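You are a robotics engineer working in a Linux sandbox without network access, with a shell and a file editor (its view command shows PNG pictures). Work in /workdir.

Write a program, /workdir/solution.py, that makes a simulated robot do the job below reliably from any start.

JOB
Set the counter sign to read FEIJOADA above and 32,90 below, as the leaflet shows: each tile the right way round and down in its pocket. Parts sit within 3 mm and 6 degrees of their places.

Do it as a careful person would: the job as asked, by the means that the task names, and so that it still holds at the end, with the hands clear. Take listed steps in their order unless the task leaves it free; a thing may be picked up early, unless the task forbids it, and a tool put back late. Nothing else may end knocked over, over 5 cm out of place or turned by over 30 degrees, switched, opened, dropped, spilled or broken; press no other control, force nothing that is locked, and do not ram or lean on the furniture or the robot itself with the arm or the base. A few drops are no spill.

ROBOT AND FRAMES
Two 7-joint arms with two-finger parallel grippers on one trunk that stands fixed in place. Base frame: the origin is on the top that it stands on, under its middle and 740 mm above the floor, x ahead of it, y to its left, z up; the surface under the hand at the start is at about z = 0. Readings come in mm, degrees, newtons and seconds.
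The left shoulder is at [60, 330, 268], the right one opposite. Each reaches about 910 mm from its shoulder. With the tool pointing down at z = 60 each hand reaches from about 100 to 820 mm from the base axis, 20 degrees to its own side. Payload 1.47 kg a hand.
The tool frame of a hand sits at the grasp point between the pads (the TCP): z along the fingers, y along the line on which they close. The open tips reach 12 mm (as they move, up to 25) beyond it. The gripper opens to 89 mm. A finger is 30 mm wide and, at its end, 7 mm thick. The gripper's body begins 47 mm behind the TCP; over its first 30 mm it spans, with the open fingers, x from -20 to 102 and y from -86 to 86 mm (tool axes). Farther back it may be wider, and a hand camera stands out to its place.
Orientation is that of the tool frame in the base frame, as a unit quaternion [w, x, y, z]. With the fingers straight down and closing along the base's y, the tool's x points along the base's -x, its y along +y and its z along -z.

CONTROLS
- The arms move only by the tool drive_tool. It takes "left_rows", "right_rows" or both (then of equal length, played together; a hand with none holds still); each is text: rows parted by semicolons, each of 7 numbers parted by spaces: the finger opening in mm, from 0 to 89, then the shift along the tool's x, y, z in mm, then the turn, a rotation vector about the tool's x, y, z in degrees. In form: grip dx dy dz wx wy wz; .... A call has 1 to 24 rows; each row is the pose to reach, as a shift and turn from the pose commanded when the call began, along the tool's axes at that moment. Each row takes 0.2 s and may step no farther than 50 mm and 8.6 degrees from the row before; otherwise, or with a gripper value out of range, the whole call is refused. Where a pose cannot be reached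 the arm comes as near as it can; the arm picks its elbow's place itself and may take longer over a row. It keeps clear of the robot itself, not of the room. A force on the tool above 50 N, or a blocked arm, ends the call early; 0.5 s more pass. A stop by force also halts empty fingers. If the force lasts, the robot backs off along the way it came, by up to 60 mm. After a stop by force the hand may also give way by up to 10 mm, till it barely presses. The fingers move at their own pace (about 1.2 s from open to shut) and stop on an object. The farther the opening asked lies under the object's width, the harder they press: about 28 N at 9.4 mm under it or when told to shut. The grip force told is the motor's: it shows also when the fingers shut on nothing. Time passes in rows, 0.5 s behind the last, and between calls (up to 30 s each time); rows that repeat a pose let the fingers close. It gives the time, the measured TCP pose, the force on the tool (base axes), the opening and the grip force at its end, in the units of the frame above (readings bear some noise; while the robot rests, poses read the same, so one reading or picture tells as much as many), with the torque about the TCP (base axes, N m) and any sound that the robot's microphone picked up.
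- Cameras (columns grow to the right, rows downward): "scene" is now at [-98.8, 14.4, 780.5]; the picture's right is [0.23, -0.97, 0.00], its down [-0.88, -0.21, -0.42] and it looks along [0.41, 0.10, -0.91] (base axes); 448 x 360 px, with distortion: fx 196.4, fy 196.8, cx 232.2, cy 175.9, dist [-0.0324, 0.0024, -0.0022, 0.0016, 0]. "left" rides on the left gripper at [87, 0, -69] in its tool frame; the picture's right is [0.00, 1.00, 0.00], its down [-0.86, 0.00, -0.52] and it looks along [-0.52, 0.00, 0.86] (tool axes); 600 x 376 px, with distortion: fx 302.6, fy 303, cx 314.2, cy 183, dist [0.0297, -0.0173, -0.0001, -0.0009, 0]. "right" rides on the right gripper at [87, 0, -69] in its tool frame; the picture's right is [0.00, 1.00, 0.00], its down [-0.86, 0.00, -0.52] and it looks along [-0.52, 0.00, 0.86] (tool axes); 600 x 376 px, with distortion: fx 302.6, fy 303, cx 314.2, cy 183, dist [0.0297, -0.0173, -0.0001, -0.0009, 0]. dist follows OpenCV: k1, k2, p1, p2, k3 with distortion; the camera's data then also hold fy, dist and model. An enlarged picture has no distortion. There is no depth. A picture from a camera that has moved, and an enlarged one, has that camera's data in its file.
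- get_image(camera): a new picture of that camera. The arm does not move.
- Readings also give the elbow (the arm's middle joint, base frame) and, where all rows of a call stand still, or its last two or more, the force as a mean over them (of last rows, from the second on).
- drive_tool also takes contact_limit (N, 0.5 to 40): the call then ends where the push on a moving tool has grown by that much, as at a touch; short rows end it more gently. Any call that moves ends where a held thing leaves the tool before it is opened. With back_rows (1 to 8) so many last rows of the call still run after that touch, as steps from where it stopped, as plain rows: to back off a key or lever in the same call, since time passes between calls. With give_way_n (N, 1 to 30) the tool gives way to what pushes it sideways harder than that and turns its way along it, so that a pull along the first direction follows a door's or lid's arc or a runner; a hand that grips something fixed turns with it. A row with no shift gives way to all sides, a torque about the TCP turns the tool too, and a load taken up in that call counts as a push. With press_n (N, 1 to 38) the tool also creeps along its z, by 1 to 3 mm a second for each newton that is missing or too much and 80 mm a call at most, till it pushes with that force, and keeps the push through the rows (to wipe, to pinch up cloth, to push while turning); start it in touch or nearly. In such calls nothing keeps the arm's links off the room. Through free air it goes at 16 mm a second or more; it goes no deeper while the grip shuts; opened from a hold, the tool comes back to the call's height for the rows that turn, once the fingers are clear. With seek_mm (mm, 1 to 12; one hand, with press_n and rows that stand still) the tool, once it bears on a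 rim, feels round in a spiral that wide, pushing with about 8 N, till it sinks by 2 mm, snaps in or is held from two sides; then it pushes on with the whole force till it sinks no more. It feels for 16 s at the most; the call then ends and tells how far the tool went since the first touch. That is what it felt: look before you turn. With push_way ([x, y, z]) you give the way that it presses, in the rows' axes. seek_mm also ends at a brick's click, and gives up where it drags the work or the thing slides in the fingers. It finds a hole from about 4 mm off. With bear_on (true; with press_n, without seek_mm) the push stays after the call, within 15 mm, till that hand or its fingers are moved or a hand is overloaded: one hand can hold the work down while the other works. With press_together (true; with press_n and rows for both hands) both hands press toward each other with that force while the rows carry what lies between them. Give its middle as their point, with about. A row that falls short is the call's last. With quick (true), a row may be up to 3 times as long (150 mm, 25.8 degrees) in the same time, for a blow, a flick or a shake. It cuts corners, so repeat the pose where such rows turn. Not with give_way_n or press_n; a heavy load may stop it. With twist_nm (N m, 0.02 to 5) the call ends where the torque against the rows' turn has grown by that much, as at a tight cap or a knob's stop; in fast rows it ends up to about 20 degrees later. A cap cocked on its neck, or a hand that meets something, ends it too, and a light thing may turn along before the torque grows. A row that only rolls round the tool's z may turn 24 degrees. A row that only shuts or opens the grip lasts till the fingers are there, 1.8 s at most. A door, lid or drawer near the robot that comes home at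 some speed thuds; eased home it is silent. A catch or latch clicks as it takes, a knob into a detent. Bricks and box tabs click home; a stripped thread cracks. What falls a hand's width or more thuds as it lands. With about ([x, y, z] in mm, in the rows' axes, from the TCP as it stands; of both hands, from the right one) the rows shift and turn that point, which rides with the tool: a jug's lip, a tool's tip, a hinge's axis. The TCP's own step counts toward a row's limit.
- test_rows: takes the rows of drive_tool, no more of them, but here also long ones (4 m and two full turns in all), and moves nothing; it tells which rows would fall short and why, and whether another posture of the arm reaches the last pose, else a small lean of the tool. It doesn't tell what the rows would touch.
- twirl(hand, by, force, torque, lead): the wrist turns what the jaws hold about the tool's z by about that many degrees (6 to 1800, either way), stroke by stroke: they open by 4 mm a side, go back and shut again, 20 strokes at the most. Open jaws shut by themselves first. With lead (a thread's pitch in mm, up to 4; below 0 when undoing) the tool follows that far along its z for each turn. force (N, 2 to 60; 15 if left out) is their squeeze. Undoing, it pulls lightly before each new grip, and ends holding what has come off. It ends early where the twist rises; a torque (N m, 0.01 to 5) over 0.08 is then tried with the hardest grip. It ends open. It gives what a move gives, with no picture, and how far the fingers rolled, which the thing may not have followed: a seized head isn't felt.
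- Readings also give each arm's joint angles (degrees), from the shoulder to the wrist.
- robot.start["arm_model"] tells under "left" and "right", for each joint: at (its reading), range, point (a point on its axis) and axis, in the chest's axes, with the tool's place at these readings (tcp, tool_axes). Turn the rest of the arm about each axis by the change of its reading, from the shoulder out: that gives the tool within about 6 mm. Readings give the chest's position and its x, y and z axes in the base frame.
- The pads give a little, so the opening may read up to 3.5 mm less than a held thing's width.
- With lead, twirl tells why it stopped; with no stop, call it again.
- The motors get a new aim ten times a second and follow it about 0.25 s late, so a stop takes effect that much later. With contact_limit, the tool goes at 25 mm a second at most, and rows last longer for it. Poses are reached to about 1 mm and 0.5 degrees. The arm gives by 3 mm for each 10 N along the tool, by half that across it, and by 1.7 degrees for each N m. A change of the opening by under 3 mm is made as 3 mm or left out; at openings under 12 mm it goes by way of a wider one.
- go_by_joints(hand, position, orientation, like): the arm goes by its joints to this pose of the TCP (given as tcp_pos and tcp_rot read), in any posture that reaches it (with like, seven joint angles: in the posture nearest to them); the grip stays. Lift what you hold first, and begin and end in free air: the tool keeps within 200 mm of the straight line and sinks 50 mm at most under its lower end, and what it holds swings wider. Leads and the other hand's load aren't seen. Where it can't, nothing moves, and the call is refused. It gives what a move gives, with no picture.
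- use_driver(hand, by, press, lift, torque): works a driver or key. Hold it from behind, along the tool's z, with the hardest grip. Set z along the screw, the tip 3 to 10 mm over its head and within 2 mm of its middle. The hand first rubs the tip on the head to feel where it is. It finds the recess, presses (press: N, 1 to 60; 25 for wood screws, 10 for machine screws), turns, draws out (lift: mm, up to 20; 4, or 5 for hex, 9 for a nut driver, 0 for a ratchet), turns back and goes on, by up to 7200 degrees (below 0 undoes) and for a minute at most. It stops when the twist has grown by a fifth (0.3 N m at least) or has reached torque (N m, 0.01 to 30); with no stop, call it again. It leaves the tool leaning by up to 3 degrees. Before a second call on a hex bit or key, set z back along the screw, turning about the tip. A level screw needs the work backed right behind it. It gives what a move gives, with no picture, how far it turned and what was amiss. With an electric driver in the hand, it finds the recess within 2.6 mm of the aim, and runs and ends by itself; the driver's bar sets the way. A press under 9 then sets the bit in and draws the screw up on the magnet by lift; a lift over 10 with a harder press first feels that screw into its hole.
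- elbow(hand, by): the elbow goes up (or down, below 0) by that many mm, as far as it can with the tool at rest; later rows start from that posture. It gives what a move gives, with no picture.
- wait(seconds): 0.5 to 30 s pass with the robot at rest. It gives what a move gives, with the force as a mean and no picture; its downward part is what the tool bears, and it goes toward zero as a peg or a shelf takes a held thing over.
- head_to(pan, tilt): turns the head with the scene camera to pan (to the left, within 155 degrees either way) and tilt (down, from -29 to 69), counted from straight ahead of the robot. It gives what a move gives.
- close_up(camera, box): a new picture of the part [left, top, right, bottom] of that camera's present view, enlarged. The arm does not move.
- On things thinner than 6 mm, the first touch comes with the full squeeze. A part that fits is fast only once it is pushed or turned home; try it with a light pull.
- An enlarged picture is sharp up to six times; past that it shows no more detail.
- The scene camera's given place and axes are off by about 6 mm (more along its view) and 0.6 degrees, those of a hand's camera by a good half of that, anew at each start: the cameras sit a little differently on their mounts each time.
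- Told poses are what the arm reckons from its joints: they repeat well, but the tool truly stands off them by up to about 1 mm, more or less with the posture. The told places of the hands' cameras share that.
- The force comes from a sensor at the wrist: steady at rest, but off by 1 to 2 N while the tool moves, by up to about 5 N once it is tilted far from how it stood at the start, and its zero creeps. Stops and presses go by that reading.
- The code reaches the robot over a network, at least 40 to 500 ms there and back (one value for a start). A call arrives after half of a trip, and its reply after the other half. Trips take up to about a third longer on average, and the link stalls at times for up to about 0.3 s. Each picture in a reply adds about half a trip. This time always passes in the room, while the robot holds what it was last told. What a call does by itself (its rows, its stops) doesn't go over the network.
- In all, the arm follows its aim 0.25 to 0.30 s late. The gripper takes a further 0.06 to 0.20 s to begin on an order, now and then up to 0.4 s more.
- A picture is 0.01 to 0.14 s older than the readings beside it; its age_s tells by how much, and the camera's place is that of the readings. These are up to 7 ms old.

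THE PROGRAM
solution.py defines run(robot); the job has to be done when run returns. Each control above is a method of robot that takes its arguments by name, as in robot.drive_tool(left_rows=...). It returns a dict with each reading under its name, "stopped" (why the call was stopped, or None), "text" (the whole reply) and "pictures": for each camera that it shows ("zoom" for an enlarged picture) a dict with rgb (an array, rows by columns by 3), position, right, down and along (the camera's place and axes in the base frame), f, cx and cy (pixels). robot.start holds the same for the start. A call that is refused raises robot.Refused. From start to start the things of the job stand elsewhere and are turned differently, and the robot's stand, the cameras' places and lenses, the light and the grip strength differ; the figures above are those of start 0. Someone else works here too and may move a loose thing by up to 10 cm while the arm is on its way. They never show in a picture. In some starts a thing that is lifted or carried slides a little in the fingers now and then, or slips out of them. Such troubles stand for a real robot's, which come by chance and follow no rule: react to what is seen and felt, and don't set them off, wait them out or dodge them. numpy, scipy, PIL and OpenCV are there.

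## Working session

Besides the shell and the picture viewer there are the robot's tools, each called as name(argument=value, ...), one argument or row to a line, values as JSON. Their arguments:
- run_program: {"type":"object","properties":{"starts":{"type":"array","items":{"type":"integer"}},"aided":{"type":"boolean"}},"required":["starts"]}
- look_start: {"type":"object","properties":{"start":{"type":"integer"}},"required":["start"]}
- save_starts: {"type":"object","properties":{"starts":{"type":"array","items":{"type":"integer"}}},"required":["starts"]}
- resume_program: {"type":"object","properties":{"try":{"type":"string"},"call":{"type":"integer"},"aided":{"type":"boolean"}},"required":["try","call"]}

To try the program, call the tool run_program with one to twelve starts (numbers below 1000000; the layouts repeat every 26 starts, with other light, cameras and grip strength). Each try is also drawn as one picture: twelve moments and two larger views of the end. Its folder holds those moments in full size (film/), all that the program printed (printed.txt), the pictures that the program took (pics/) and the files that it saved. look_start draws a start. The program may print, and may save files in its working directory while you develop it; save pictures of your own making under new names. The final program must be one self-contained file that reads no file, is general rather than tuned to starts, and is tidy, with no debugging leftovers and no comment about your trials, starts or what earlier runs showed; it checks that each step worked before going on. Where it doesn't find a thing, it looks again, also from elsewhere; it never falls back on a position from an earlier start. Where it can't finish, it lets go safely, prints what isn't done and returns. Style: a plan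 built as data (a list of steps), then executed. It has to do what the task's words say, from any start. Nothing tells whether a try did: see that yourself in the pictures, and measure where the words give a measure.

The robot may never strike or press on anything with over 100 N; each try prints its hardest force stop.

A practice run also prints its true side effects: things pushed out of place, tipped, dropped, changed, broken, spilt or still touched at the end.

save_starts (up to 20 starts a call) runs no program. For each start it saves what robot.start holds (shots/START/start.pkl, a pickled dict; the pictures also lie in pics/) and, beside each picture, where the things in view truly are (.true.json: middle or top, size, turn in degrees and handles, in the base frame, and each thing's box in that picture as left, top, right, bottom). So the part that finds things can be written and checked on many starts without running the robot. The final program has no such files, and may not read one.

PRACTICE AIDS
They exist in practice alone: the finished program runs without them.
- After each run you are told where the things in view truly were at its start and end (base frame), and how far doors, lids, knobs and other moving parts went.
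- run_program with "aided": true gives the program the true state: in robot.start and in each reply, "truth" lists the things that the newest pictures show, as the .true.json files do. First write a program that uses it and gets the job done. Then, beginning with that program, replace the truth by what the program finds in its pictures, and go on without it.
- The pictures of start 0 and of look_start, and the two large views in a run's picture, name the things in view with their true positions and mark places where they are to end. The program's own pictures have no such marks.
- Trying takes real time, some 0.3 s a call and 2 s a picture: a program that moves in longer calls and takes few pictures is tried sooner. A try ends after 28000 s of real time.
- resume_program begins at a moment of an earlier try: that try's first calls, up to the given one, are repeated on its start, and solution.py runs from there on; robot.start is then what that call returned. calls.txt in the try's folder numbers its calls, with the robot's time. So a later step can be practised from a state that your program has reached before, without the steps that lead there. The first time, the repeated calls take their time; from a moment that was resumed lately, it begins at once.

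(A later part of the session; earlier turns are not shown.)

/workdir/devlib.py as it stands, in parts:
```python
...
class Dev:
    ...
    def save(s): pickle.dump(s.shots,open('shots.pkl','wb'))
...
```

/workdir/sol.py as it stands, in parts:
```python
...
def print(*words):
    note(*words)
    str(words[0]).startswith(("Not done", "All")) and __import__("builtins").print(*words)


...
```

```bash
cd /workdir && sed -n 330,641p src/p6_job.py
```

```text
    # Handling a tile.

    def fetch(self, pocket):
        """Find the tile for a pocket and take it. One in a tight spot is drawn out instead, or
        else looked at from close by, or else gone for with less room to spare."""
        scene, planner, tile = self.scene, self.planner, self.find(TEXT[pocket])
        for limit, slack in EFFORTS[1:] if pocket in self.cramped else EFFORTS:
            if slack and self.look_closer(tile):
                return None
            scene.slack = slack
            reach = planner.to_tile(tile, pocket, self.busy, limit)
            if reach:
                return self.take(tile, pocket, reach)
            self.cramped.add(pocket)
            drag = planner.to_drag(tile)
            if drag:
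                return self.drag(tile, *drag)
        self.passed.append(tile.place)
        scene.remove(tile)
        raise Setback("what was taken for the tile is out of reach")

    def take(self, tile, pocket, reach):
        """Go to a tile, look at it again, grip it and lift it."""
        body, planner, hand, grasp = self.body, self.planner, reach.hand, reach.grasp
        note("  take", tile.glyph, hand, tile.place.round(), "cost", round(grasp.cost), grasp.width,
             round(reach.strain), reach.posture.round())
        self.hover(reach)
        body.grip(hand, grasp.opening)
        picture = body.picture(hand)
        if self.is_seated(picture, pocket):
            self.scene.fill(pocket)
            return
        if is_face_up(tile.pose):
            tile = self.look_again(picture, tile, reach)
        else:
            self.check_face(picture, tile)
        reach = planner.reach(hand, grasp, tile.pose, grasp.opening, tile)
        if reach is None:
            raise Setback("the tile needs another grasp")
        self.upset.add(tile.glyph)
        off = self.go_in(reach)
        if off < 3:
            body.grip(hand, grasp.width - 12)
        if off < 3 and abs(body.gap(hand) - grasp.width) < 3.5:
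            self.scene.remove(tile)
            self.held = tile, grasp
        else:
            body.grip(hand, grasp.opening)
        self.back_out(upward(tile.pose))
        if not self.held:
            planner.bar(reach)
            self.forget(tile)
            raise Setback("the fingers did not get hold of the tile")

    def drag(self, tile, reach, step):
        """Press the shut fingers on a tile and draw it over the table."""
        body, hand = self.body, reach.hand
        note("  drag", tile.glyph, hand, tile.place.round(), step.round(), round(reach.strain), reach.posture.round())
        body.grip(hand, 0)
        self.hover(reach)
        self.planner.bar(reach)
        self.upset.add(tile.glyph)
        touch = reach.poses[-1]
        felt = self.go_in(reach) < 12 and self.drive([shift(z=-8) @ touch], stride=1,
                                                     contact_limit=4)
        if felt:
            self.drive([shift(*step) @ body.aims[hand]], stride=7, press_n=7,
                       push_way=(touch[:3, :3].T @ -Z).tolist())
            note("   drawn", body.reading["stopped"], (body.pose(hand) - touch)[:3, 3].round(1))
        tile.pose = shift(*(body.pose(hand) - touch)[:2, 3]) @ tile.pose
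        tile.sharpness = 0.0
        self.back_out(Z)
        if not felt:
            self.forget(tile)
            raise Setback("the tile was not felt where it had been seen")
        self.look_closer(tile)

    def let_go(self, opening, up):
        self.held = None
        self.body.grip(self.busy, opening)
        self.back_out(up)

    def lay_down(self, pocket=None):
        """Put the held tile on a free part of the table."""
        hand, (tile, grasp) = self.busy, self.held
        near = self.body.pose(hand)[:3, 3]
        reach = (self.planner.to_stop(hand, grasp, near, pocket)
                 or self.planner.to_stop(hand, grasp, near))
        if reach is None:
            raise Impasse("there is no free place on the table")
        note("  lay", reach.target[:3, 3].round(), reach.posture.round())
        self.hover(reach)
        known = self.measure_grasp(self.body.picture(hand))
        reach.grasp = self.held[1]
        if self.go_in(reach) > (8 if known else 16):
            self.scene.tiles.append(Tile("?", reach.target))
            self.back_out(Z)
            raise Setback("something lies where the tile was to go")
        self.scene.tiles.append(Tile(tile.glyph, reach.target))
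        self.let_go(grasp.opening, Z)

    def lower(self, tool, face):
        """Lower the held tile till the tool is at its pose; tells whether it got there. Where it
        stops on the pocket's bevelled rim, its height tells how far off it is, and it is tried
        again where the pocket most likely lies."""
        axes = face[:3, :3]

        def at(*offset):
            return shift(*(axes @ offset)) @ tool

        self.inspected.clear()
        if self.drive([at(0, 0, 30), at(0, 0, 12)], stride=8, contact_limit=6):
            return False
        offsets, lifts = grid(span(4.5, 0.25), span(4.5, 0.25)), span(2, 0.25)[:, None]
        odds = np.exp(-lifts ** 2) / (1 + (offsets ** 2).sum(1))
        for _ in range(14):
            aim = offsets[odds.sum(0).argmax()]
            self.drive([at(*aim, 11)])
            self.drive([at(*aim, -0.5)], stride=2, contact_limit=5)
            *place, height = (self.body.pose(self.busy)[:3, 3] - tool[:3, 3]) @ axes
            note("   down", aim.round(1), np.round(place, 1), round(height, 1))
            if not 2 < height < POCKET[2] + 2.3:
                return height <= 2
            off = abs(offsets - place).max(1)
            rim = np.minimum(3.4 + 0.85 * off, 5.6) + lifts
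            odds *= np.exp(-((rim - height) / 0.6) ** 2) + 0.03
            odds *= np.clip(np.minimum(off, abs(offsets - aim).max(1)) / 0.8, 0.3, 1)
        return False

    def insert(self, pocket, reach):
        """Measure tile and pocket in one picture, lower the tile in, let go and look."""
        body, scene, hand = self.body, self.scene, self.busy
        note("  insert", round(reach.strain), reach.posture.round())
        self.hover(reach)
        picture, within = body.picture(hand), inv(scene.face) @ reach.target
        if not (self.measure_grasp(picture) and self.planner.spares_sign(self.held[1])):
            self.held = self.held[0], replace(self.held[1], seats=False)
            raise Setback("the tile does not lie well in the fingers")
        grasp, face = self.held[1], self.measure_sign(picture)
        if face is None and not self.located:
            self.locate_sign()
            raise Setback("the pocket was not where it had been seen")
        face, self.located = scene.face if face is None else face, False
        up, tool = face[:3, 2], face @ within @ grasp.pose
        if not self.lower(tool, face):
            self.back_out(up)
            self.locate_sign()
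            raise Setback("the tile did not go down into its pocket")
        self.let_go(grasp.width + 8, up)
        picture = body.picture(hand)
        if not self.is_seated(picture, pocket):
            self.lose(tool[:3, 3])
            self.take_in(picture, TEXT[pocket])
            raise Setback("the tile does not sit in its pocket")
        scene.fill(pocket)

    # The steps.

    def clear_view(self):
        """Lift both hands above everything, and swing them out of the head camera's way: the
        more twisted arm last, as it needs more room."""
        for hand in SIDES:
            pose = self.body.pose(hand)
            x, _, z = pose[:3, 3]
            self.body.drive(hand, [shift(min(400 - x, 0), 0, max(380 - z, 0)) @ pose], stride=40)
        for hand in sorted(SIDES, key=lambda name: abs(self.body.posture(name)[2]) > 70):
            self.move(hand, PARKED)
        return True

    def survey(self):
        """Find the sign, the leaflet and the wall with the head camera."""
        for pan in (0, 25, -25):
            self.body.call("head_to", pan=pan, tilt=65)
            picture = self.body.picture("scene")
            sign, score = find_sign(picture, (320, 0, -90), (220, 520, 45))
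            if score > 0.6:
                leaflet, _ = find_leaflet(picture, sign)
                self.scene.face, self.scene.leaflet = on_table(sign) @ FACE, on_table(leaflet)
                self.scene.wall = find_wall(picture, leaflet)
                self.scene.forget_view()
                return True
        return False

    def calibrate(self, hand):
        """Look at the sign from three sides to learn how a hand's camera truly sits."""
        scene, views = self.scene, []
        for heading in (90, 180, 270):
            picture = self.look_down(scene.face[:3, 3], heading, [hand])
            if picture:
                sign, _ = find_sign(picture, scene.sign, SHOVE)
                _, marks = fit_sign(picture, on_table(sign) @ FACE, range(len(POCKETS)),
                                    (6, 6, 6, 1, 1, 1))
                if len(marks) > 60:
                    views.append((picture, marks))
                    found = sign
        if len(views) < 2:
            return False
        sign, mount, misfit = fit_mount(views, found)
        note("calibrated", hand, sign.round(2), mount.round(2), [len(m) for _, m in views], round(misfit, 2))
        if misfit > 1.5:
            return False
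        error = np.r_[(sign - scene.sign)[:2], 0]
        if norm(error) < 25:        # the head camera was off by this much
            scene.leaflet, scene.wall = shift(*error) @ scene.leaflet, scene.wall + error[0]
        scene.face, self.body.mounts[hand] = on_table(sign) @ FACE, mount
        for picture, _ in views:
            self.take_in(Picture(picture.data, hand, mount))
        return True

    def set_tile(self, pocket):
        """Bring the right tile one stage nearer to sitting in a pocket."""
        if pocket in self.scene.seated:
            return True
        if self.held and self.held[0].glyph != TEXT[pocket]:
            self.lay_down()
        if not self.held:
            try:
                self.fetch(pocket)
            finally:
                self.scene.slack = 0.0
        if self.held:
            reach = self.planner.to_pocket(self.busy, self.held[1], pocket)
            if reach:
                self.insert(pocket, reach)
            else:
                self.lay_down(pocket)
        return pocket in self.scene.seated

    def inspect(self):
        """Look at every set tile from close by; one that is not down in its pocket counts as
        loose again."""
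        scene = self.scene
        self.empty_hand()
        if scene.seated - self.inspected:
            self.locate_sign()
        for pocket in sorted(scene.seated, key=lambda k: abs(abs(POCKETS[k][0]) - 80)):
            place, looked = (scene.face @ seat(pocket))[:3, 3], False
            for heading in (90, 270):
                picture = pocket not in self.inspected and self.look_down(
                    place, heading, distances=(190, 230))
                if picture:
                    note("  inspect", pocket, heading)
                    looked = True
                    self.inspected |= {k for k in scene.seated - self.inspected
                                       if self.is_seated(picture, k)}
            if looked and pocket not in self.inspected:
                scene.seated.remove(pocket)
                self.lose(place)
        return True

    def empty_hand(self):
        """Lay down what is still held."""
        if self.held:
            self.lay_down()
        return True

    def withdraw(self):
        """Take the hand away. A tile that found no free place is set on what lies below it."""
        if self.held:
            pose, opening = self.body.pose(self.busy), self.held[1].opening
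            self.drive([shift(z=-pose[2, 3]) @ pose], stride=30, contact_limit=5)
            self.let_go(opening, Z)
        self.move(self.busy, PARKED)
        return True


@dataclass
class Step:
    name: str
    action: callable
    arguments: tuple = ()
    tries: int = 3
    needed: bool = False        # the job can't go on without it
    always: bool = False        # it is carried out even where the job can't go on

    def carry_out(self):
        """Try till the action tells that it has worked; tells whether it did."""
        for _ in range(self.tries):
            try:
                if self.action(*self.arguments):
                    return True
            except (Setback, ValueError, IndexError, cv2.error) as why:
                print(f"{self.name}: {why}")
                isinstance(why, Setback) or note(__import__("traceback").format_exc())
            except Impasse as why:
                print(f"{self.name}: {why}")
                break
        return False


def make_plan(job):
    """The steps in their order. The later rounds only mend what an inspection finds amiss."""
    looking = [Step("clear the view", job.clear_view, needed=True),
               Step("find the sign", job.survey, needed=True)]
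    looking += [Step(f"calibrate the {hand} camera", job.calibrate, (hand,))
                for hand in ("right", "left")]
    setting = [Step(f"set the {glyph}", job.set_tile, (pocket,), tries=40)
               for pocket, glyph in enumerate(TEXT)]
    closing = [Step("empty the hand", job.empty_hand, always=True),
               Step("withdraw", job.withdraw, needed=True, always=True)]
    return looking + 3 * (setting + [Step("inspect the sign", job.inspect)]) + closing


def run(robot):
    job, halted = Job(robot), False
    for step in make_plan(job):
        if (step.always or not halted) and not step.carry_out() and step.needed:
            print(f"Not done: {step.name}.")
            halted = True
    missing = [glyph for pocket, glyph in enumerate(TEXT) if pocket not in job.scene.seated]
    print(f"Not done: {', '.join(missing)} not set." if missing else "All tiles are set.")
    note("END", job.body.reading["clock"])
```

```bash
cd /workdir && ls runs/037_start113/pics/*.png | sed 's#.*/##' | tr '\n' ' '; sed -n 225,256p runs/037_start113/calls.txt
```

```text
000_left.png 000_right.png 000_scene.png 010_scene.png 016_right.png 020_right.png 025_right.png 036_left.png 041_left.png 045_left.png 050_left.png 055_left.png 059_left.png 066_left.png 076_right.png 085_right.png 093_right.png 104_right.png 112_right.png 128_right.png 134_right.png 146_right.png 154_right.png 164_left.png 173_left.png 181_left.png 186_left.png 195_left.png 202_left.png 212_right.png 222_right.png 230_right.png 238_left.png 248_left.png 262_left.png 269_right.png 278_right.png 285_right.png 292_right.png 303_right.png 311_right.png 318_right.png 326_right.png 334_right.png 342_right.png 347_right.png 356_right.png 370_right.png 377_right.png 393_right.png 400_right.png 410_left.png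 419_left.png 429_left.png 432_left.png 436_left.png 439_left.png 442_left.png 445_left.png 449_left.png 453_left.png 460_left.png 471_left.png 480_left.png 490_left.png 497_left.png 502_left.png 506_left.png 509_left.png 512_left.png 515_left.png 225 402.0 s get_image
226 405.2 s go_by_joints
227 408.9 s go_by_joints
228 411.2 s go_by_joints
229 411.3 s test_rows
230 412.3 s drive_tool
231 413.4 s wait
232 413.5 s get_image
233 416.2 s drive_tool
234 418.1 s drive_tool
235 419.5 s drive_tool
236 421.1 s drive_tool
237 424.4 s go_by_joints
238 424.5 s test_rows
239 425.5 s wait
240 425.6 s get_image
241 429.2 s drive_tool
242 430.1 s drive_tool
243 431.9 s drive_tool
244 432.9 s drive_tool
245 434.6 s drive_tool
246 435.7 s wait
247 435.8 s get_image
248 442.9 s go_by_joints
249 445.8 s go_by_joints
250 445.9 s test_rows
251 446.9 s drive_tool
252 448.0 s wait
253 448.1 s get_image
254 450.8 s drive_tool
255 452.7 s drive_tool
256 454.3 s drive_tool
```

```bash
cd /workdir && python3 - <<'E'
import glob,os
from PIL import Image,ImageDraw
d='runs/037_start113'
t=[l.split()[:2] for l in open(d+'/calls.txt') if 'get_image' in l]
p=[f for f in sorted(glob.glob(d+'/pics/*.png')) if not os.path.basename(f).startswith('000')]
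print(len(t),len(p))
m={os.path.basename(f)[:-4]:tt for f,tt in zip(p,t)}
print(m)
def mont(names,out):
    W=Image.new('RGB',(1800,376*((len(names)+2)//3)))
    for i,n in enumerate(names):
        im=Image.open(f'{d}/pics/{n}.png').convert('RGB'); ImageDraw.Draw(im).text((5,5),f'{n} {m[n]}',fill=(255,255,0))
        W.paste(im,(600*(i%3),376*(i//3)))
    W.save(out)
mont(['262_left','269_right','278_right','285_right','292_right','303_right'],'m113a.png')
E
```

```text
68 68
{'010_scene': ['8', '15.0'], '016_right': ['13', '22.8'], '020_right': ['16', '26.8'], '025_right': ['20', '35.9'], '036_left': ['28', '59.8'], '041_left': ['32', '68.7'], '045_left': ['35', '72.8'], '050_left': ['39', '85.3'], '055_left': ['43', '91.5'], '059_left': ['46', '97.5'], '066_left': ['51', '110.7'], '076_right': ['59', '130.7'], '085_right': ['66', '144.9'], '093_right': ['73', '155.8'], '104_right': ['82', '170.0'], '112_right': ['89', '180.3'], '128_right': ['103', '210.8'], '134_right': ['108', '215.8'], '146_right': ['119', '236.9'], '154_right': ['126', '246.9'], '164_left': ['135', '263.8'], '173_left': ['143', '274.9'], '181_left': ['150', '285.0'], '186_left': ['155', '290.4'], '195_left': ['163', '302.7'], '202_left': ['170', '313.7'], '212_right': ['179', '330.5'], '222_right': ['188', '343.8'], '230_right': ['195', '354.3'], '238_left': ['203', '369.4'], '248_left': ['212', '384.0'], '262_left': ['225', '402.0'], '269_right': ['232', '413.5'], '278_right': ['240', '425.6'], '285_right': ['247', '435.8'], '292_right': ['253', '448.1'], '303_right': ['262', '462.4'], '311_right': ['269', '473.6'], '318_right': ['276', '485.8'], '326_right': ['283', '498.1'], '334_right': ['291', '509.0'], '342_right': ['298', '519.8'], '347_right': ['303', '525.1'], '356_right': ['312', '537.9'],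 '370_right': ['325', '555.6'], '377_right': ['332', '568.5'], '393_right': ['345', '593.9'], '400_right': ['352', '604.5'], '410_left': ['361', '622.5'], '419_left': ['370', '636.6'], '429_left': ['379', '650.0'], '432_left': ['382', '654.7'], '436_left': ['386', '663.7'], '439_left': ['389', '666.2'], '442_left': ['392', '668.7'], '445_left': ['395', '671.2'], '449_left': ['399', '678.0'], '453_left': ['402', '682.5'], '460_left': ['409', '696.7'], '471_left': ['420', '715.6'], '480_left': ['428', '725.5'], '490_left': ['438', '743.1'], '497_left': ['445', '753.2'], '502_left': ['449', '761.8'], '506_left': ['453', '770.7'], '509_left': ['456', '773.3'], '512_left': ['459', '776.4'], '515_left': ['462', '779.8']}
```

View /workdir/m113a.png

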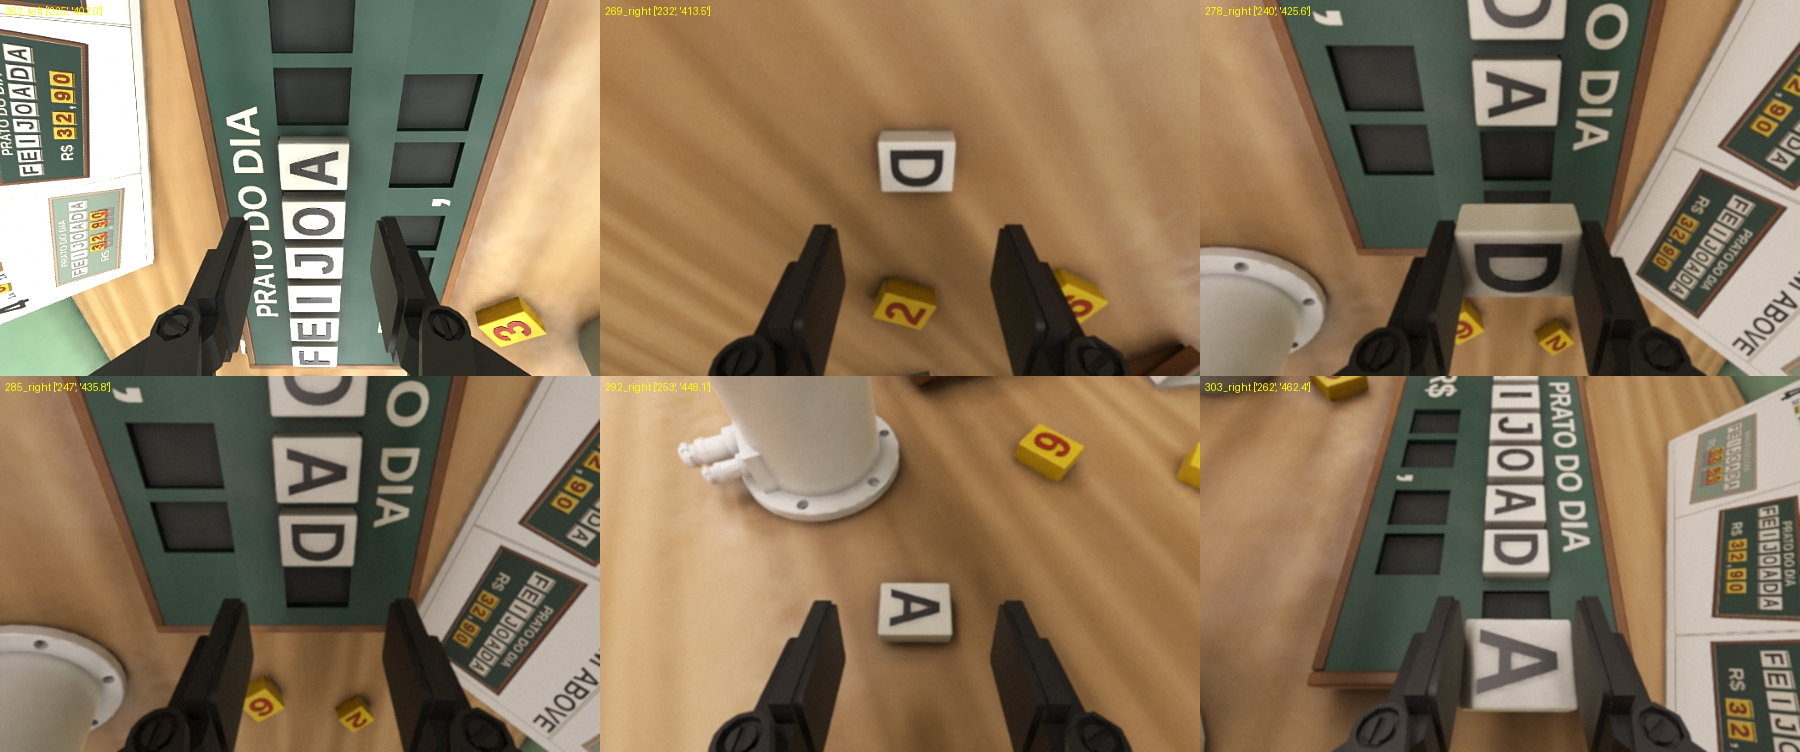

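```bash
cd /workdir && cat > mont113.py <<'E'
import glob,os,sys
from PIL import Image,ImageDraw
d=sys.argv[1]
t=[l.split()[:2] for l in open(d+'/calls.txt') if 'get_image' in l]
p=[f for f in sorted(glob.glob(d+'/pics/*.png')) if not os.path.basename(f).startswith('000')]
m={os.path.basename(f)[:3]:(f,tt) for f,tt in zip(p,t)}
names=sys.argv[3:]
W=Image.new('RGB',(1800,376*((len(names)+2)//3)))
for i,n in enumerate(names):
    im=Image.open(m[n][0]).convert('RGB'); ImageDraw.Draw(im).text((5,5),f'{n} {m[n][1]}',fill=(255,255,0))
    W.paste(im,(600*(i%3),376*(i//3)))
W.save(sys.argv[2])
E
python3 mont113.py runs/037_start113 m113b.png 311 318 326 334 342 347 419 429 432 
python3 mont113.py runs/037_start113 m113c.png 436 439 442 445 449 453 460 471 480
```

```text
(no output)
```

View /workdir/m113b.png

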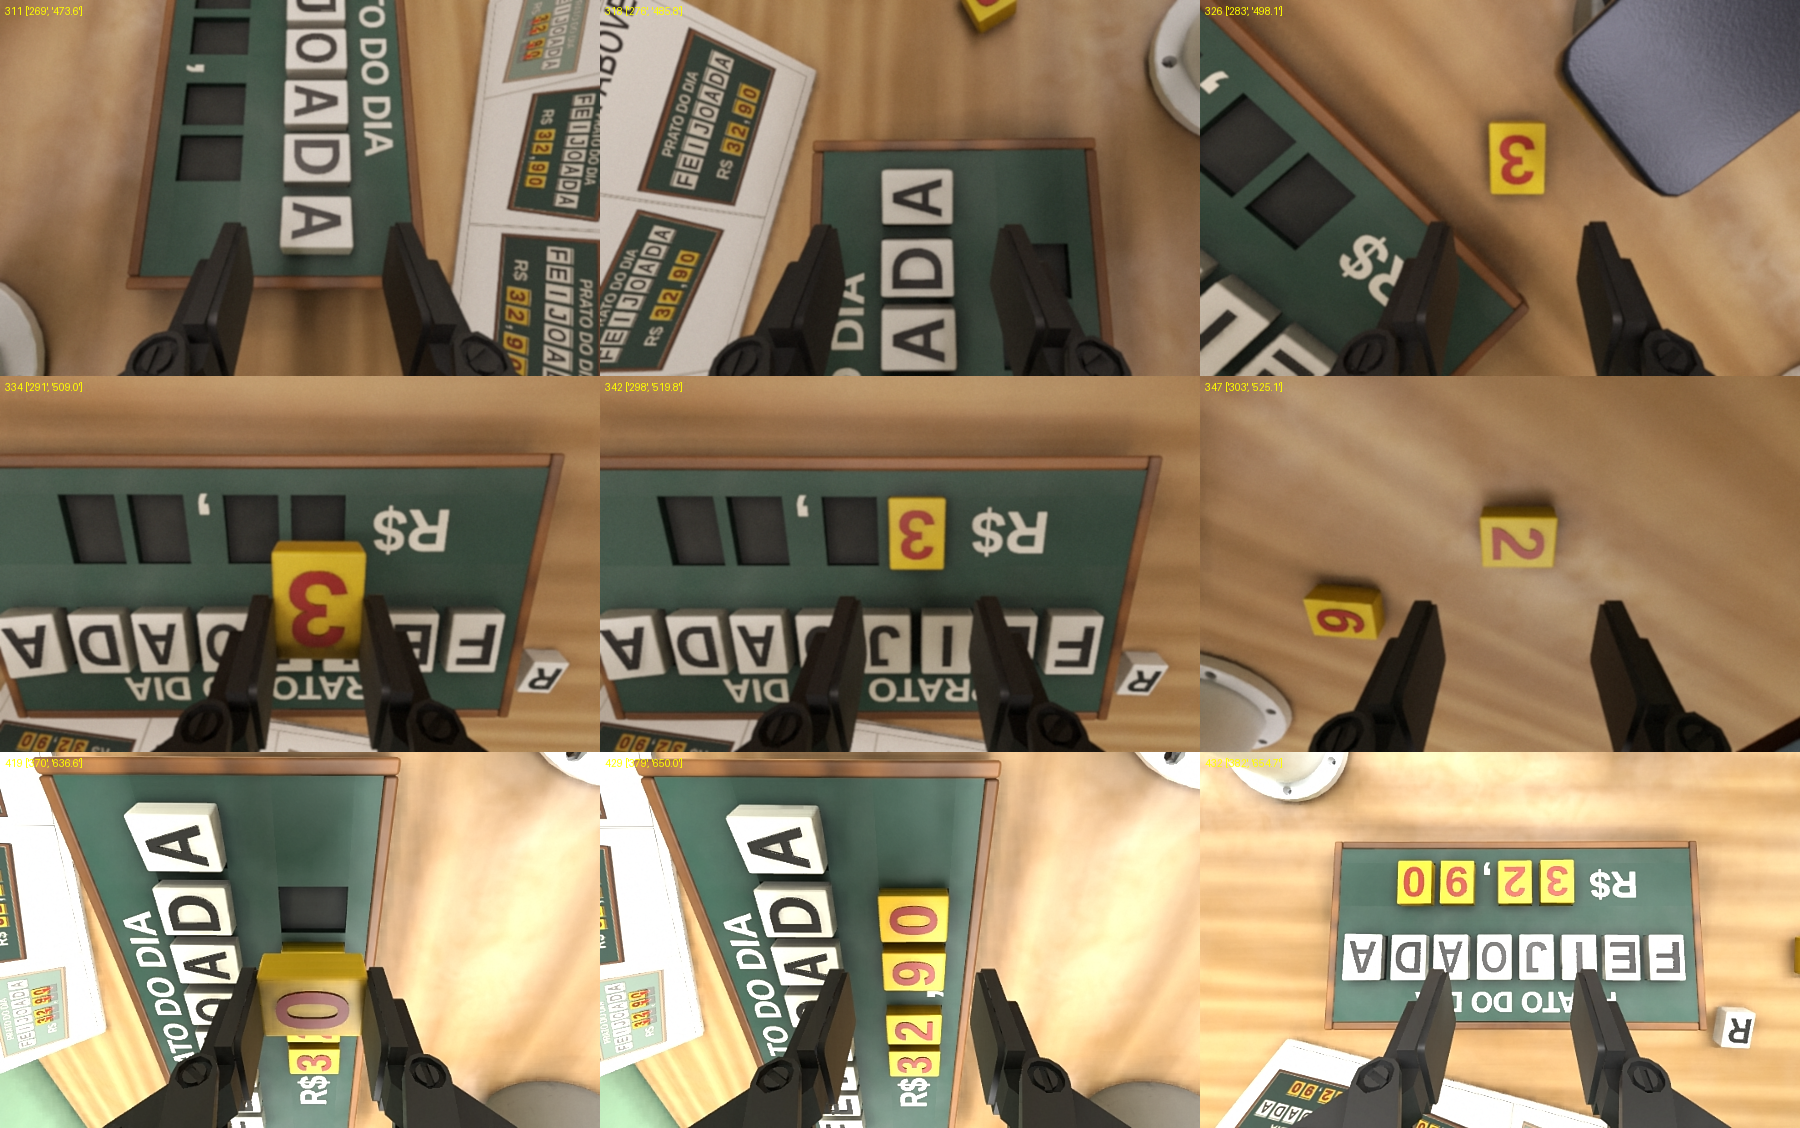

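View /workdir/m113c.png

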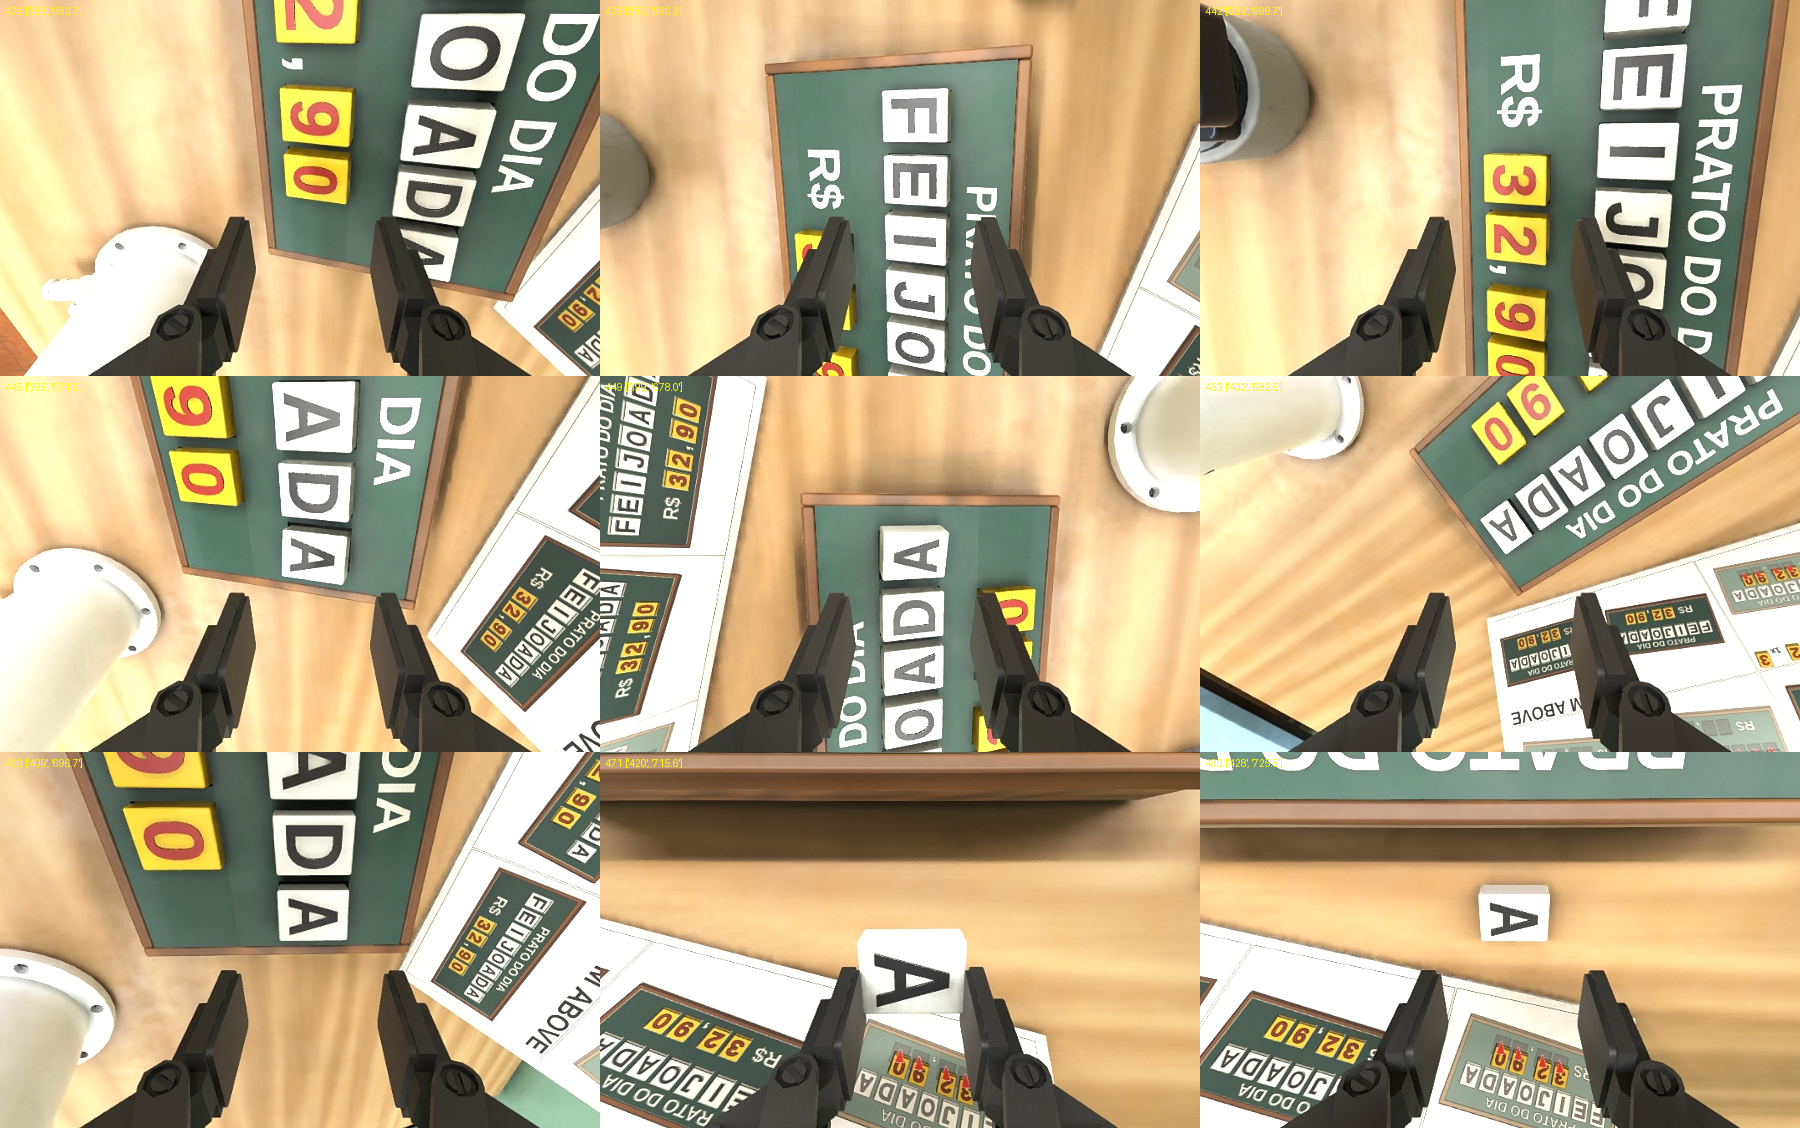

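```bash
cd /workdir && cat src/p0_head.py && sed -n 1,250p src/p2_vision.py
```

```text
"""Set the counter sign to read FEIJOADA above and 32,90 below.

The cameras find the sign and read the tiles. Each tile is then gripped by two opposite edges,
measured in the hand, felt into its pocket and looked at again. A tile that cannot go straight to
its pocket is first drawn into the open or laid down on a free part of the table; one that has
fallen is searched for and, where it has tumbled, turned face up again by quarter turns.
Lengths are in mm and angles in degrees; a pose is a 4 x 4 matrix.
"""
import heapq
import itertools
from dataclasses import dataclass, field, replace

import cv2
import numpy as np
from scipy.ndimage import grey_closing
from scipy.optimize import least_squares
from scipy.spatial.transform import Rotation

# ------------------------------------------------------------------------------ the things

TEXT = "FEIJOADA3290"
TILE = np.array([32.0, 42.0, 18.0])
POCKET = np.array([32.8, 42.8, 6.0])
POCKETS = [(40.0 * i - 140.0, 22.0) for i in range(8)] + [(u, -50.0) for u in (-40, 0, 56, 96)]
SIGN_HALF, SIGN_HEIGHT, SIGN_SLOPE = (180.0, 93.0), 48.4, 15.0
SHEET_WIDTH, SHEET_LENGTH, SHEET_SLOPE, LEAFLET_DEPTH = 420.0, 304.0, 60.0, 193.0
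EITHER_WAY_UP = "IO0"

# Outlines of the characters about the middle of a tile, in twentieths of a millimetre.
GLYPHS = {
@GLYPHS@
}

# ------------------------------------------------------------------------------ seeing

TEMPLATE_STEP = 1.8
CORNERS = np.array([[-0.5, -0.5], [0.5, -0.5], [0.5, 0.5], [-0.5, 0.5]])
FLAT, LOOSE = (9, 9, 0, 0, 0, 30), (9, 9, 6, 8, 8, 30)      # how far a tile's pose may be off


class Picture:
    """A camera's picture, with its told pose and the pose corrected by its mount's error."""

    def __init__(self, data, camera, mount):
        self.data, self.camera = data, camera
        self.rgb = np.asarray(data["rgb"], np.float32)
        _, self.green, self.blue = self.rgb.transpose(2, 0, 1).copy()
        self.yellow = np.maximum(self.green - 0.8 * self.blue, 0)
        self.told = shift(*data["position"])
        axes = np.array([data["right"], data["down"], data["along"]], float).T
        self.told[:3, :3] = Rotation.from_matrix(axes).as_matrix()
        self.pose = self.told @ nudge(mount)

    def showing(self, glyph):
        """The image in which a character stands out best from its tile."""
        return self.yellow if glyph.isdigit() else self.green

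    def against_table(self, glyph):
        """The image in which this character's tile stands out best from the table."""
        return self.yellow if glyph.isdigit() else self.blue

    def pixels(self, local):
        """Pixels of points in the camera's axes; far off the picture for what it can't see."""
        data = self.data
        depth = np.maximum(local[..., 2], 1.0)
        x, y = local[..., 0] / depth, local[..., 1] / depth
        r2 = x * x + y * y
        k1, k2, p1, p2, k3 = (float(k) for k in data.get("dist", (0, 0, 0, 0, 0)))
        gain = 1 + r2 * (k1 + r2 * (k2 + r2 * k3))
        u = x * gain + 2 * p1 * x * y + p2 * (r2 + 2 * x * x)
        v = y * gain + 2 * p2 * x * y + p1 * (r2 + 2 * y * y)
        pixels = np.stack([data["f"] * u + data["cx"],
                           data.get("fy", data["f"]) * v + data["cy"]], -1)
        pixels[(r2 > 3) | (depth <= 1)] = -1e4
        return pixels

    def project(self, pose, points):
        return self.pixels(apply((inv(self.pose) @ pose).astype(points.dtype), points))

    def shows(self, points, border):
        pixels = self.project(np.eye(4), points)
        return ((pixels > border) & (pixels + border < self.green.shape[::-1])).all(1)

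    def sharpness(self, point):
        return self.data["f"] / norm(point - self.pose[:3, 3])

    def facing(self, pose):
        """How squarely a face is turned to the camera, from -1 to 1."""
        eye = apply(inv(pose), self.pose[:3, 3])
        return eye[2] / norm(eye)


def sample(image, pixels):
    """The image at a two-dimensional array of pixels; NaN beyond its border."""
    return cv2.remap(image, pixels.astype(np.float32), None, cv2.INTER_LINEAR,
                     borderMode=cv2.BORDER_CONSTANT, borderValue=(np.nan,) * 3)


def likeness(picture, image, poses, points, patterns, prepare=None):
    """Correlation of the image with each pattern (a column) laid at each pose (a row)."""
    patterns = patterns - patterns.mean(0)
    patterns = (patterns / norm(patterns, axis=0)).astype(np.float32)
    scores = []
    for first in range(0, len(poses), 2000):
        seen = sample(image, picture.project(poses[first:first + 2000],
                                             points.astype(np.float32)))
        inside, seen = np.isfinite(seen), np.nan_to_num(seen)
        seen = (prepare(seen) if prepare else seen) * inside
        seen = (seen - seen.sum(1, keepdims=True) / (inside.sum(1, keepdims=True) + 1e-6)) * inside
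        scores.append(seen @ patterns / (norm(seen, axis=1, keepdims=True) + 1e-3))
    return np.vstack(scores)


def best_place(picture, image, model, around, searches):
    """The place on the table (x, y, heading) where a patterned face fits best, and how well."""
    face, points, pattern = model
    for halves, steps in searches:
        places = around + grid(*(span(half, step) for half, step in zip(halves, steps)))
        scores = likeness(picture, image, on_table(places) @ face, points, pattern[:, None])[:, 0]
        around = places[scores.argmax()]
    return around, scores.max()


def matches(picture, image, plane, half, template, angles):
    """The poses in a plane at which an image looks like a template, the best first."""
    points, middle = square(half, TEMPLATE_STEP), np.array(template.shape) // 2
    view, peaks, poses = np.nan_to_num(sample(image, picture.project(plane, points))), [], []
    grain = np.float32(np.indices(view.shape).sum(0) % 2 * 8)       # lets plain areas score low
    for angle in angles:
        spin = cv2.getRotationMatrix2D((len(view) // 2,) * 2, -angle, 1)
        scores = cv2.matchTemplate(cv2.warpAffine(view, spin, view.shape) + grain,
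                                   np.float32(template), cv2.TM_CCOEFF_NORMED)
        for at in np.argwhere((scores > 0.72) & (scores == cv2.dilate(scores, np.ones((9, 9))))):
            peaks.append((scores[tuple(at)], angle, *points[tuple(at + middle)]))
    for _, angle, *point in sorted(peaks, reverse=True):
        pose = plane @ turn(Z, angle) @ shift(*point)
        if all(norm((pose - other)[:3, 3]) > 12 for other in poses):
            poses.append(pose)
    return poses


def sign_model(filled):
    points = grid(span(196, 7.0), span(110, 11.0), [0])
    beyond = (abs(points[:, None, :2] - POCKETS) - POCKET[:2] / 2).max(2)
    green = (abs(points[:, :2] + (0, 2)) < np.subtract(SIGN_HALF, 7.5)).all(1)
    pattern = np.where(beyond.min(1) < 0, 0.0, np.where(green, 1.0, -1.0))
    free = (beyond[:, list(filled)] > 8).all(1)
    return FACE, points[free], pattern[free]


def find_sign(picture, around, halves, filled=()):
    """Look for the green face with its grey pockets, amid brown wood, within some way of a
    place; tells where it fits best, and how well."""
    red, green, _ = cv2.GaussianBlur(picture.rgb, (0, 0), 0.7).transpose(2, 0, 1)
    hue = (green - red) / (green + red + 10)
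    face, points, pattern = sign_model(filled)
    near = np.minimum(halves, (40, 64, 9))
    if (near < halves).any():
        around, _ = best_place(picture, hue, (face, points[::2], pattern[::2]), around,
                               [(halves, (15, 15, 9))])
    return best_place(picture, hue, (face, points, pattern), around,
                      [(near, (5, 4, 3)), ((4, 4, 2), (1, 1, 0.5))])


def find_leaflet(picture, sign_place):
    """Look behind the sign for the border of the white sheet."""
    points, pattern = [], []
    for depth, value in ((22, 1), (6, 1), (-7, -1), (-22, -1)):
        half, top = SHEET_WIDTH / 2 - depth, SHEET_LENGTH - depth
        ring = np.vstack([grid(np.linspace(-half, half, 20), [depth, top], [0]),
                          grid([-half, half], np.linspace(depth, top, 14), [0])])
        points.append(ring)
        pattern += [value] * len(ring)
    return best_place(picture, picture.rgb.min(2), (SHEET, np.vstack(points), np.array(pattern)),
                      sign_place + [290, 0, 0],
                      [((160, 260, 36), (14, 14, 6)), ((14, 14, 6), (2, 2, 1))])


def find_wall(picture, leaflet_place):
    """How far ahead the wooden top ends, to both sides of the leaflet."""
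    xs, ys = leaflet_place[0] + np.arange(0, 400, 4.0), np.arange(280, 420, 10.0)
    points = grid(xs, leaflet_place[1] + np.r_[-ys, ys], [0]).reshape(len(xs), -1, 3)
    red, green, _ = np.nan_to_num(sample(picture.rgb, picture.project(np.eye(4), points))).T
    wood = (red > 1.05 * green).mean(0)
    return xs[np.argmax(np.cumsum(wood - wood[:20].mean() / 2))]


def edges_of(rings, step):
    """Points along closed outlines, each with the direction to the right of the line."""
    points, normals = [], []
    for ring in rings:
        for a, b in zip(ring, np.roll(ring, -1, 0)):
            length = norm(b - a)
            count = int(length / step)
            for part in (np.arange(count) + 1) / (count + 1):
                points.append([*(a + part * (b - a)), 0.0])
                normals.append([(b - a)[1] / length, (a - b)[0] / length, 0.0])
    return np.array(points).reshape(-1, 3), np.array(normals).reshape(-1, 3)


def find_marks(picture, image, pose, edges, reach):
    """Where dark-to-bright edges truly lie: rows of model point, pixel and pixel-to-mm normal."""
    points, normals = edges
    if len(points) == 0:
        return np.zeros((0, 7))
    sides = np.cross(Z, normals)
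    blur = max(0.8 / picture.sharpness(apply(pose, points).mean(0)), 0.4)
    step, edge = blur / 4, 6
    across = span(reach + edge * step, step)
    lines = points[:, None] + across[:, None] * normals[:, None]
    values = np.mean([sample(image, picture.project(pose, lines + t * sides[:, None]))
                      for t in (-0.8, 0.0, 0.8)], 0)
    whole, values = np.isfinite(values).all(1), np.nan_to_num(values)
    slope = cv2.GaussianBlur(np.gradient(values, axis=1), (13, 1), 2.5)
    rows, best = np.arange(len(points)), slope[:, edge:-edge].argmax(1) + edge
    before, peak, after = (slope[rows, best + k] for k in (-1, 0, 1))
    dark, bright = values[rows, best - edge], values[rows, best + edge]
    good = whole & (bright > 1.25 * dark + 4) & (peak > np.maximum(before, after))
    offset = across[best] + step * (after - before) / (2 * (2 * peak - before - after) + 1e-9)
    found = (points + offset[:, None] * normals)[good]
    pixel = picture.project(pose, found)
    along = picture.project(pose, found + sides[good]) - pixel
    normal = along[:, ::-1] * [-1, 1] / norm(along, axis=1, keepdims=True)
    return np.c_[points[good], pixel, normal / picture.sharpness(pose[:3, 3])]


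def misses(picture, seen_from_camera, marks):
    """How far each mark lies off the model's edge, in mm across the line of sight."""
    pixels = picture.pixels(apply(seen_from_camera, marks[:, :3]))
    return ((pixels - marks[:, 3:5]) * marks[:, 5:7]).sum(1)


def share_met(picture, image, pose, edges, slack=0.3, bleed=0.0):
    """The share of a model's edges that the image shows at their places. In a blurred picture,
    what is bright may bleed over all of them by so many pixels."""
    off = misses(picture, inv(picture.pose) @ pose, find_marks(picture, image, pose, edges, 1.5))
    pixel = 1 / picture.sharpness(pose[:3, 3])
    met = abs(off - np.linspace(0, bleed * pixel, 4)[:, None]) < slack + slack * pixel
    return met.sum(1).max() / len(edges[0])


def settle(picture, image, pose, edges, spread, reaches):
    """Move a pose, within a spread for each of its six freedoms, till its edges fit."""
    spread = np.asarray(spread, float)
    free, six, to_camera = spread > 0, np.zeros(6), inv(picture.pose) @ pose
    noise = 0.1 + 0.3 / picture.sharpness(pose[:3, 3])
    for reach in reaches:
        marks = find_marks(picture, image, pose @ nudge(six), edges, reach)
        if len(marks) < 8:
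            break

        def errors(values):
            six[free] = values
            off = misses(picture, to_camera @ nudge(six), marks) / noise
            return np.r_[off / (1 + off * off / 4) ** 0.25, values / spread[free]]

        six[free] = least_squares(errors, six[free], max_nfev=12, xtol=1e-3).x
    return pose @ nudge(six)


def fit_sign(picture, face, pockets, spread):
    """The sign's face as a picture shows it, and the marks on the rims of some empty pockets."""
    edges = edges_of([CORNERS * POCKET[:2] + POCKETS[k] for k in pockets], 7.0)
    red, green, _ = cv2.blur(picture.rgb, (3, 3)).transpose(2, 0, 1)
    painted = cv2.erode(np.uint8(green > 1.12 * red), np.ones((2, 2)))
    tiles = red > 1.2 * np.median(np.r_[green[painted > 0], 60])
    image = np.where(cv2.dilate(painted, np.ones((17, 17))) & ~tiles, picture.green, np.nan)
    face = settle(picture, image, face, edges, spread, (4, 2.5, 1.5))
    marks = find_marks(picture, image, face, edges, 1.5)
    return face, marks[abs(misses(picture, inv(picture.pose) @ face, marks)) < 0.8]


def fit_mount(views, sign):
    """The sign's place and the error of a camera's mount, from pictures and their marks, and
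    the misfit that is left: under 1 where the pictures agree."""
    spread = np.r_[[3.5] * 3, [0.35] * 3, ([0.4] * 3 + [0.06] * 3) * len(views)]

    def errors(values):
        face, (mount, *wobbles) = on_table(values[:3]) @ FACE, nudge(values[3:].reshape(-1, 6))
        off = np.concatenate([misses(picture, inv(picture.told @ mount @ wobble) @ face, marks)
                              for (picture, marks), wobble in zip(views, wobbles)])
        return np.r_[off / 0.4, values[3:] / spread]
```

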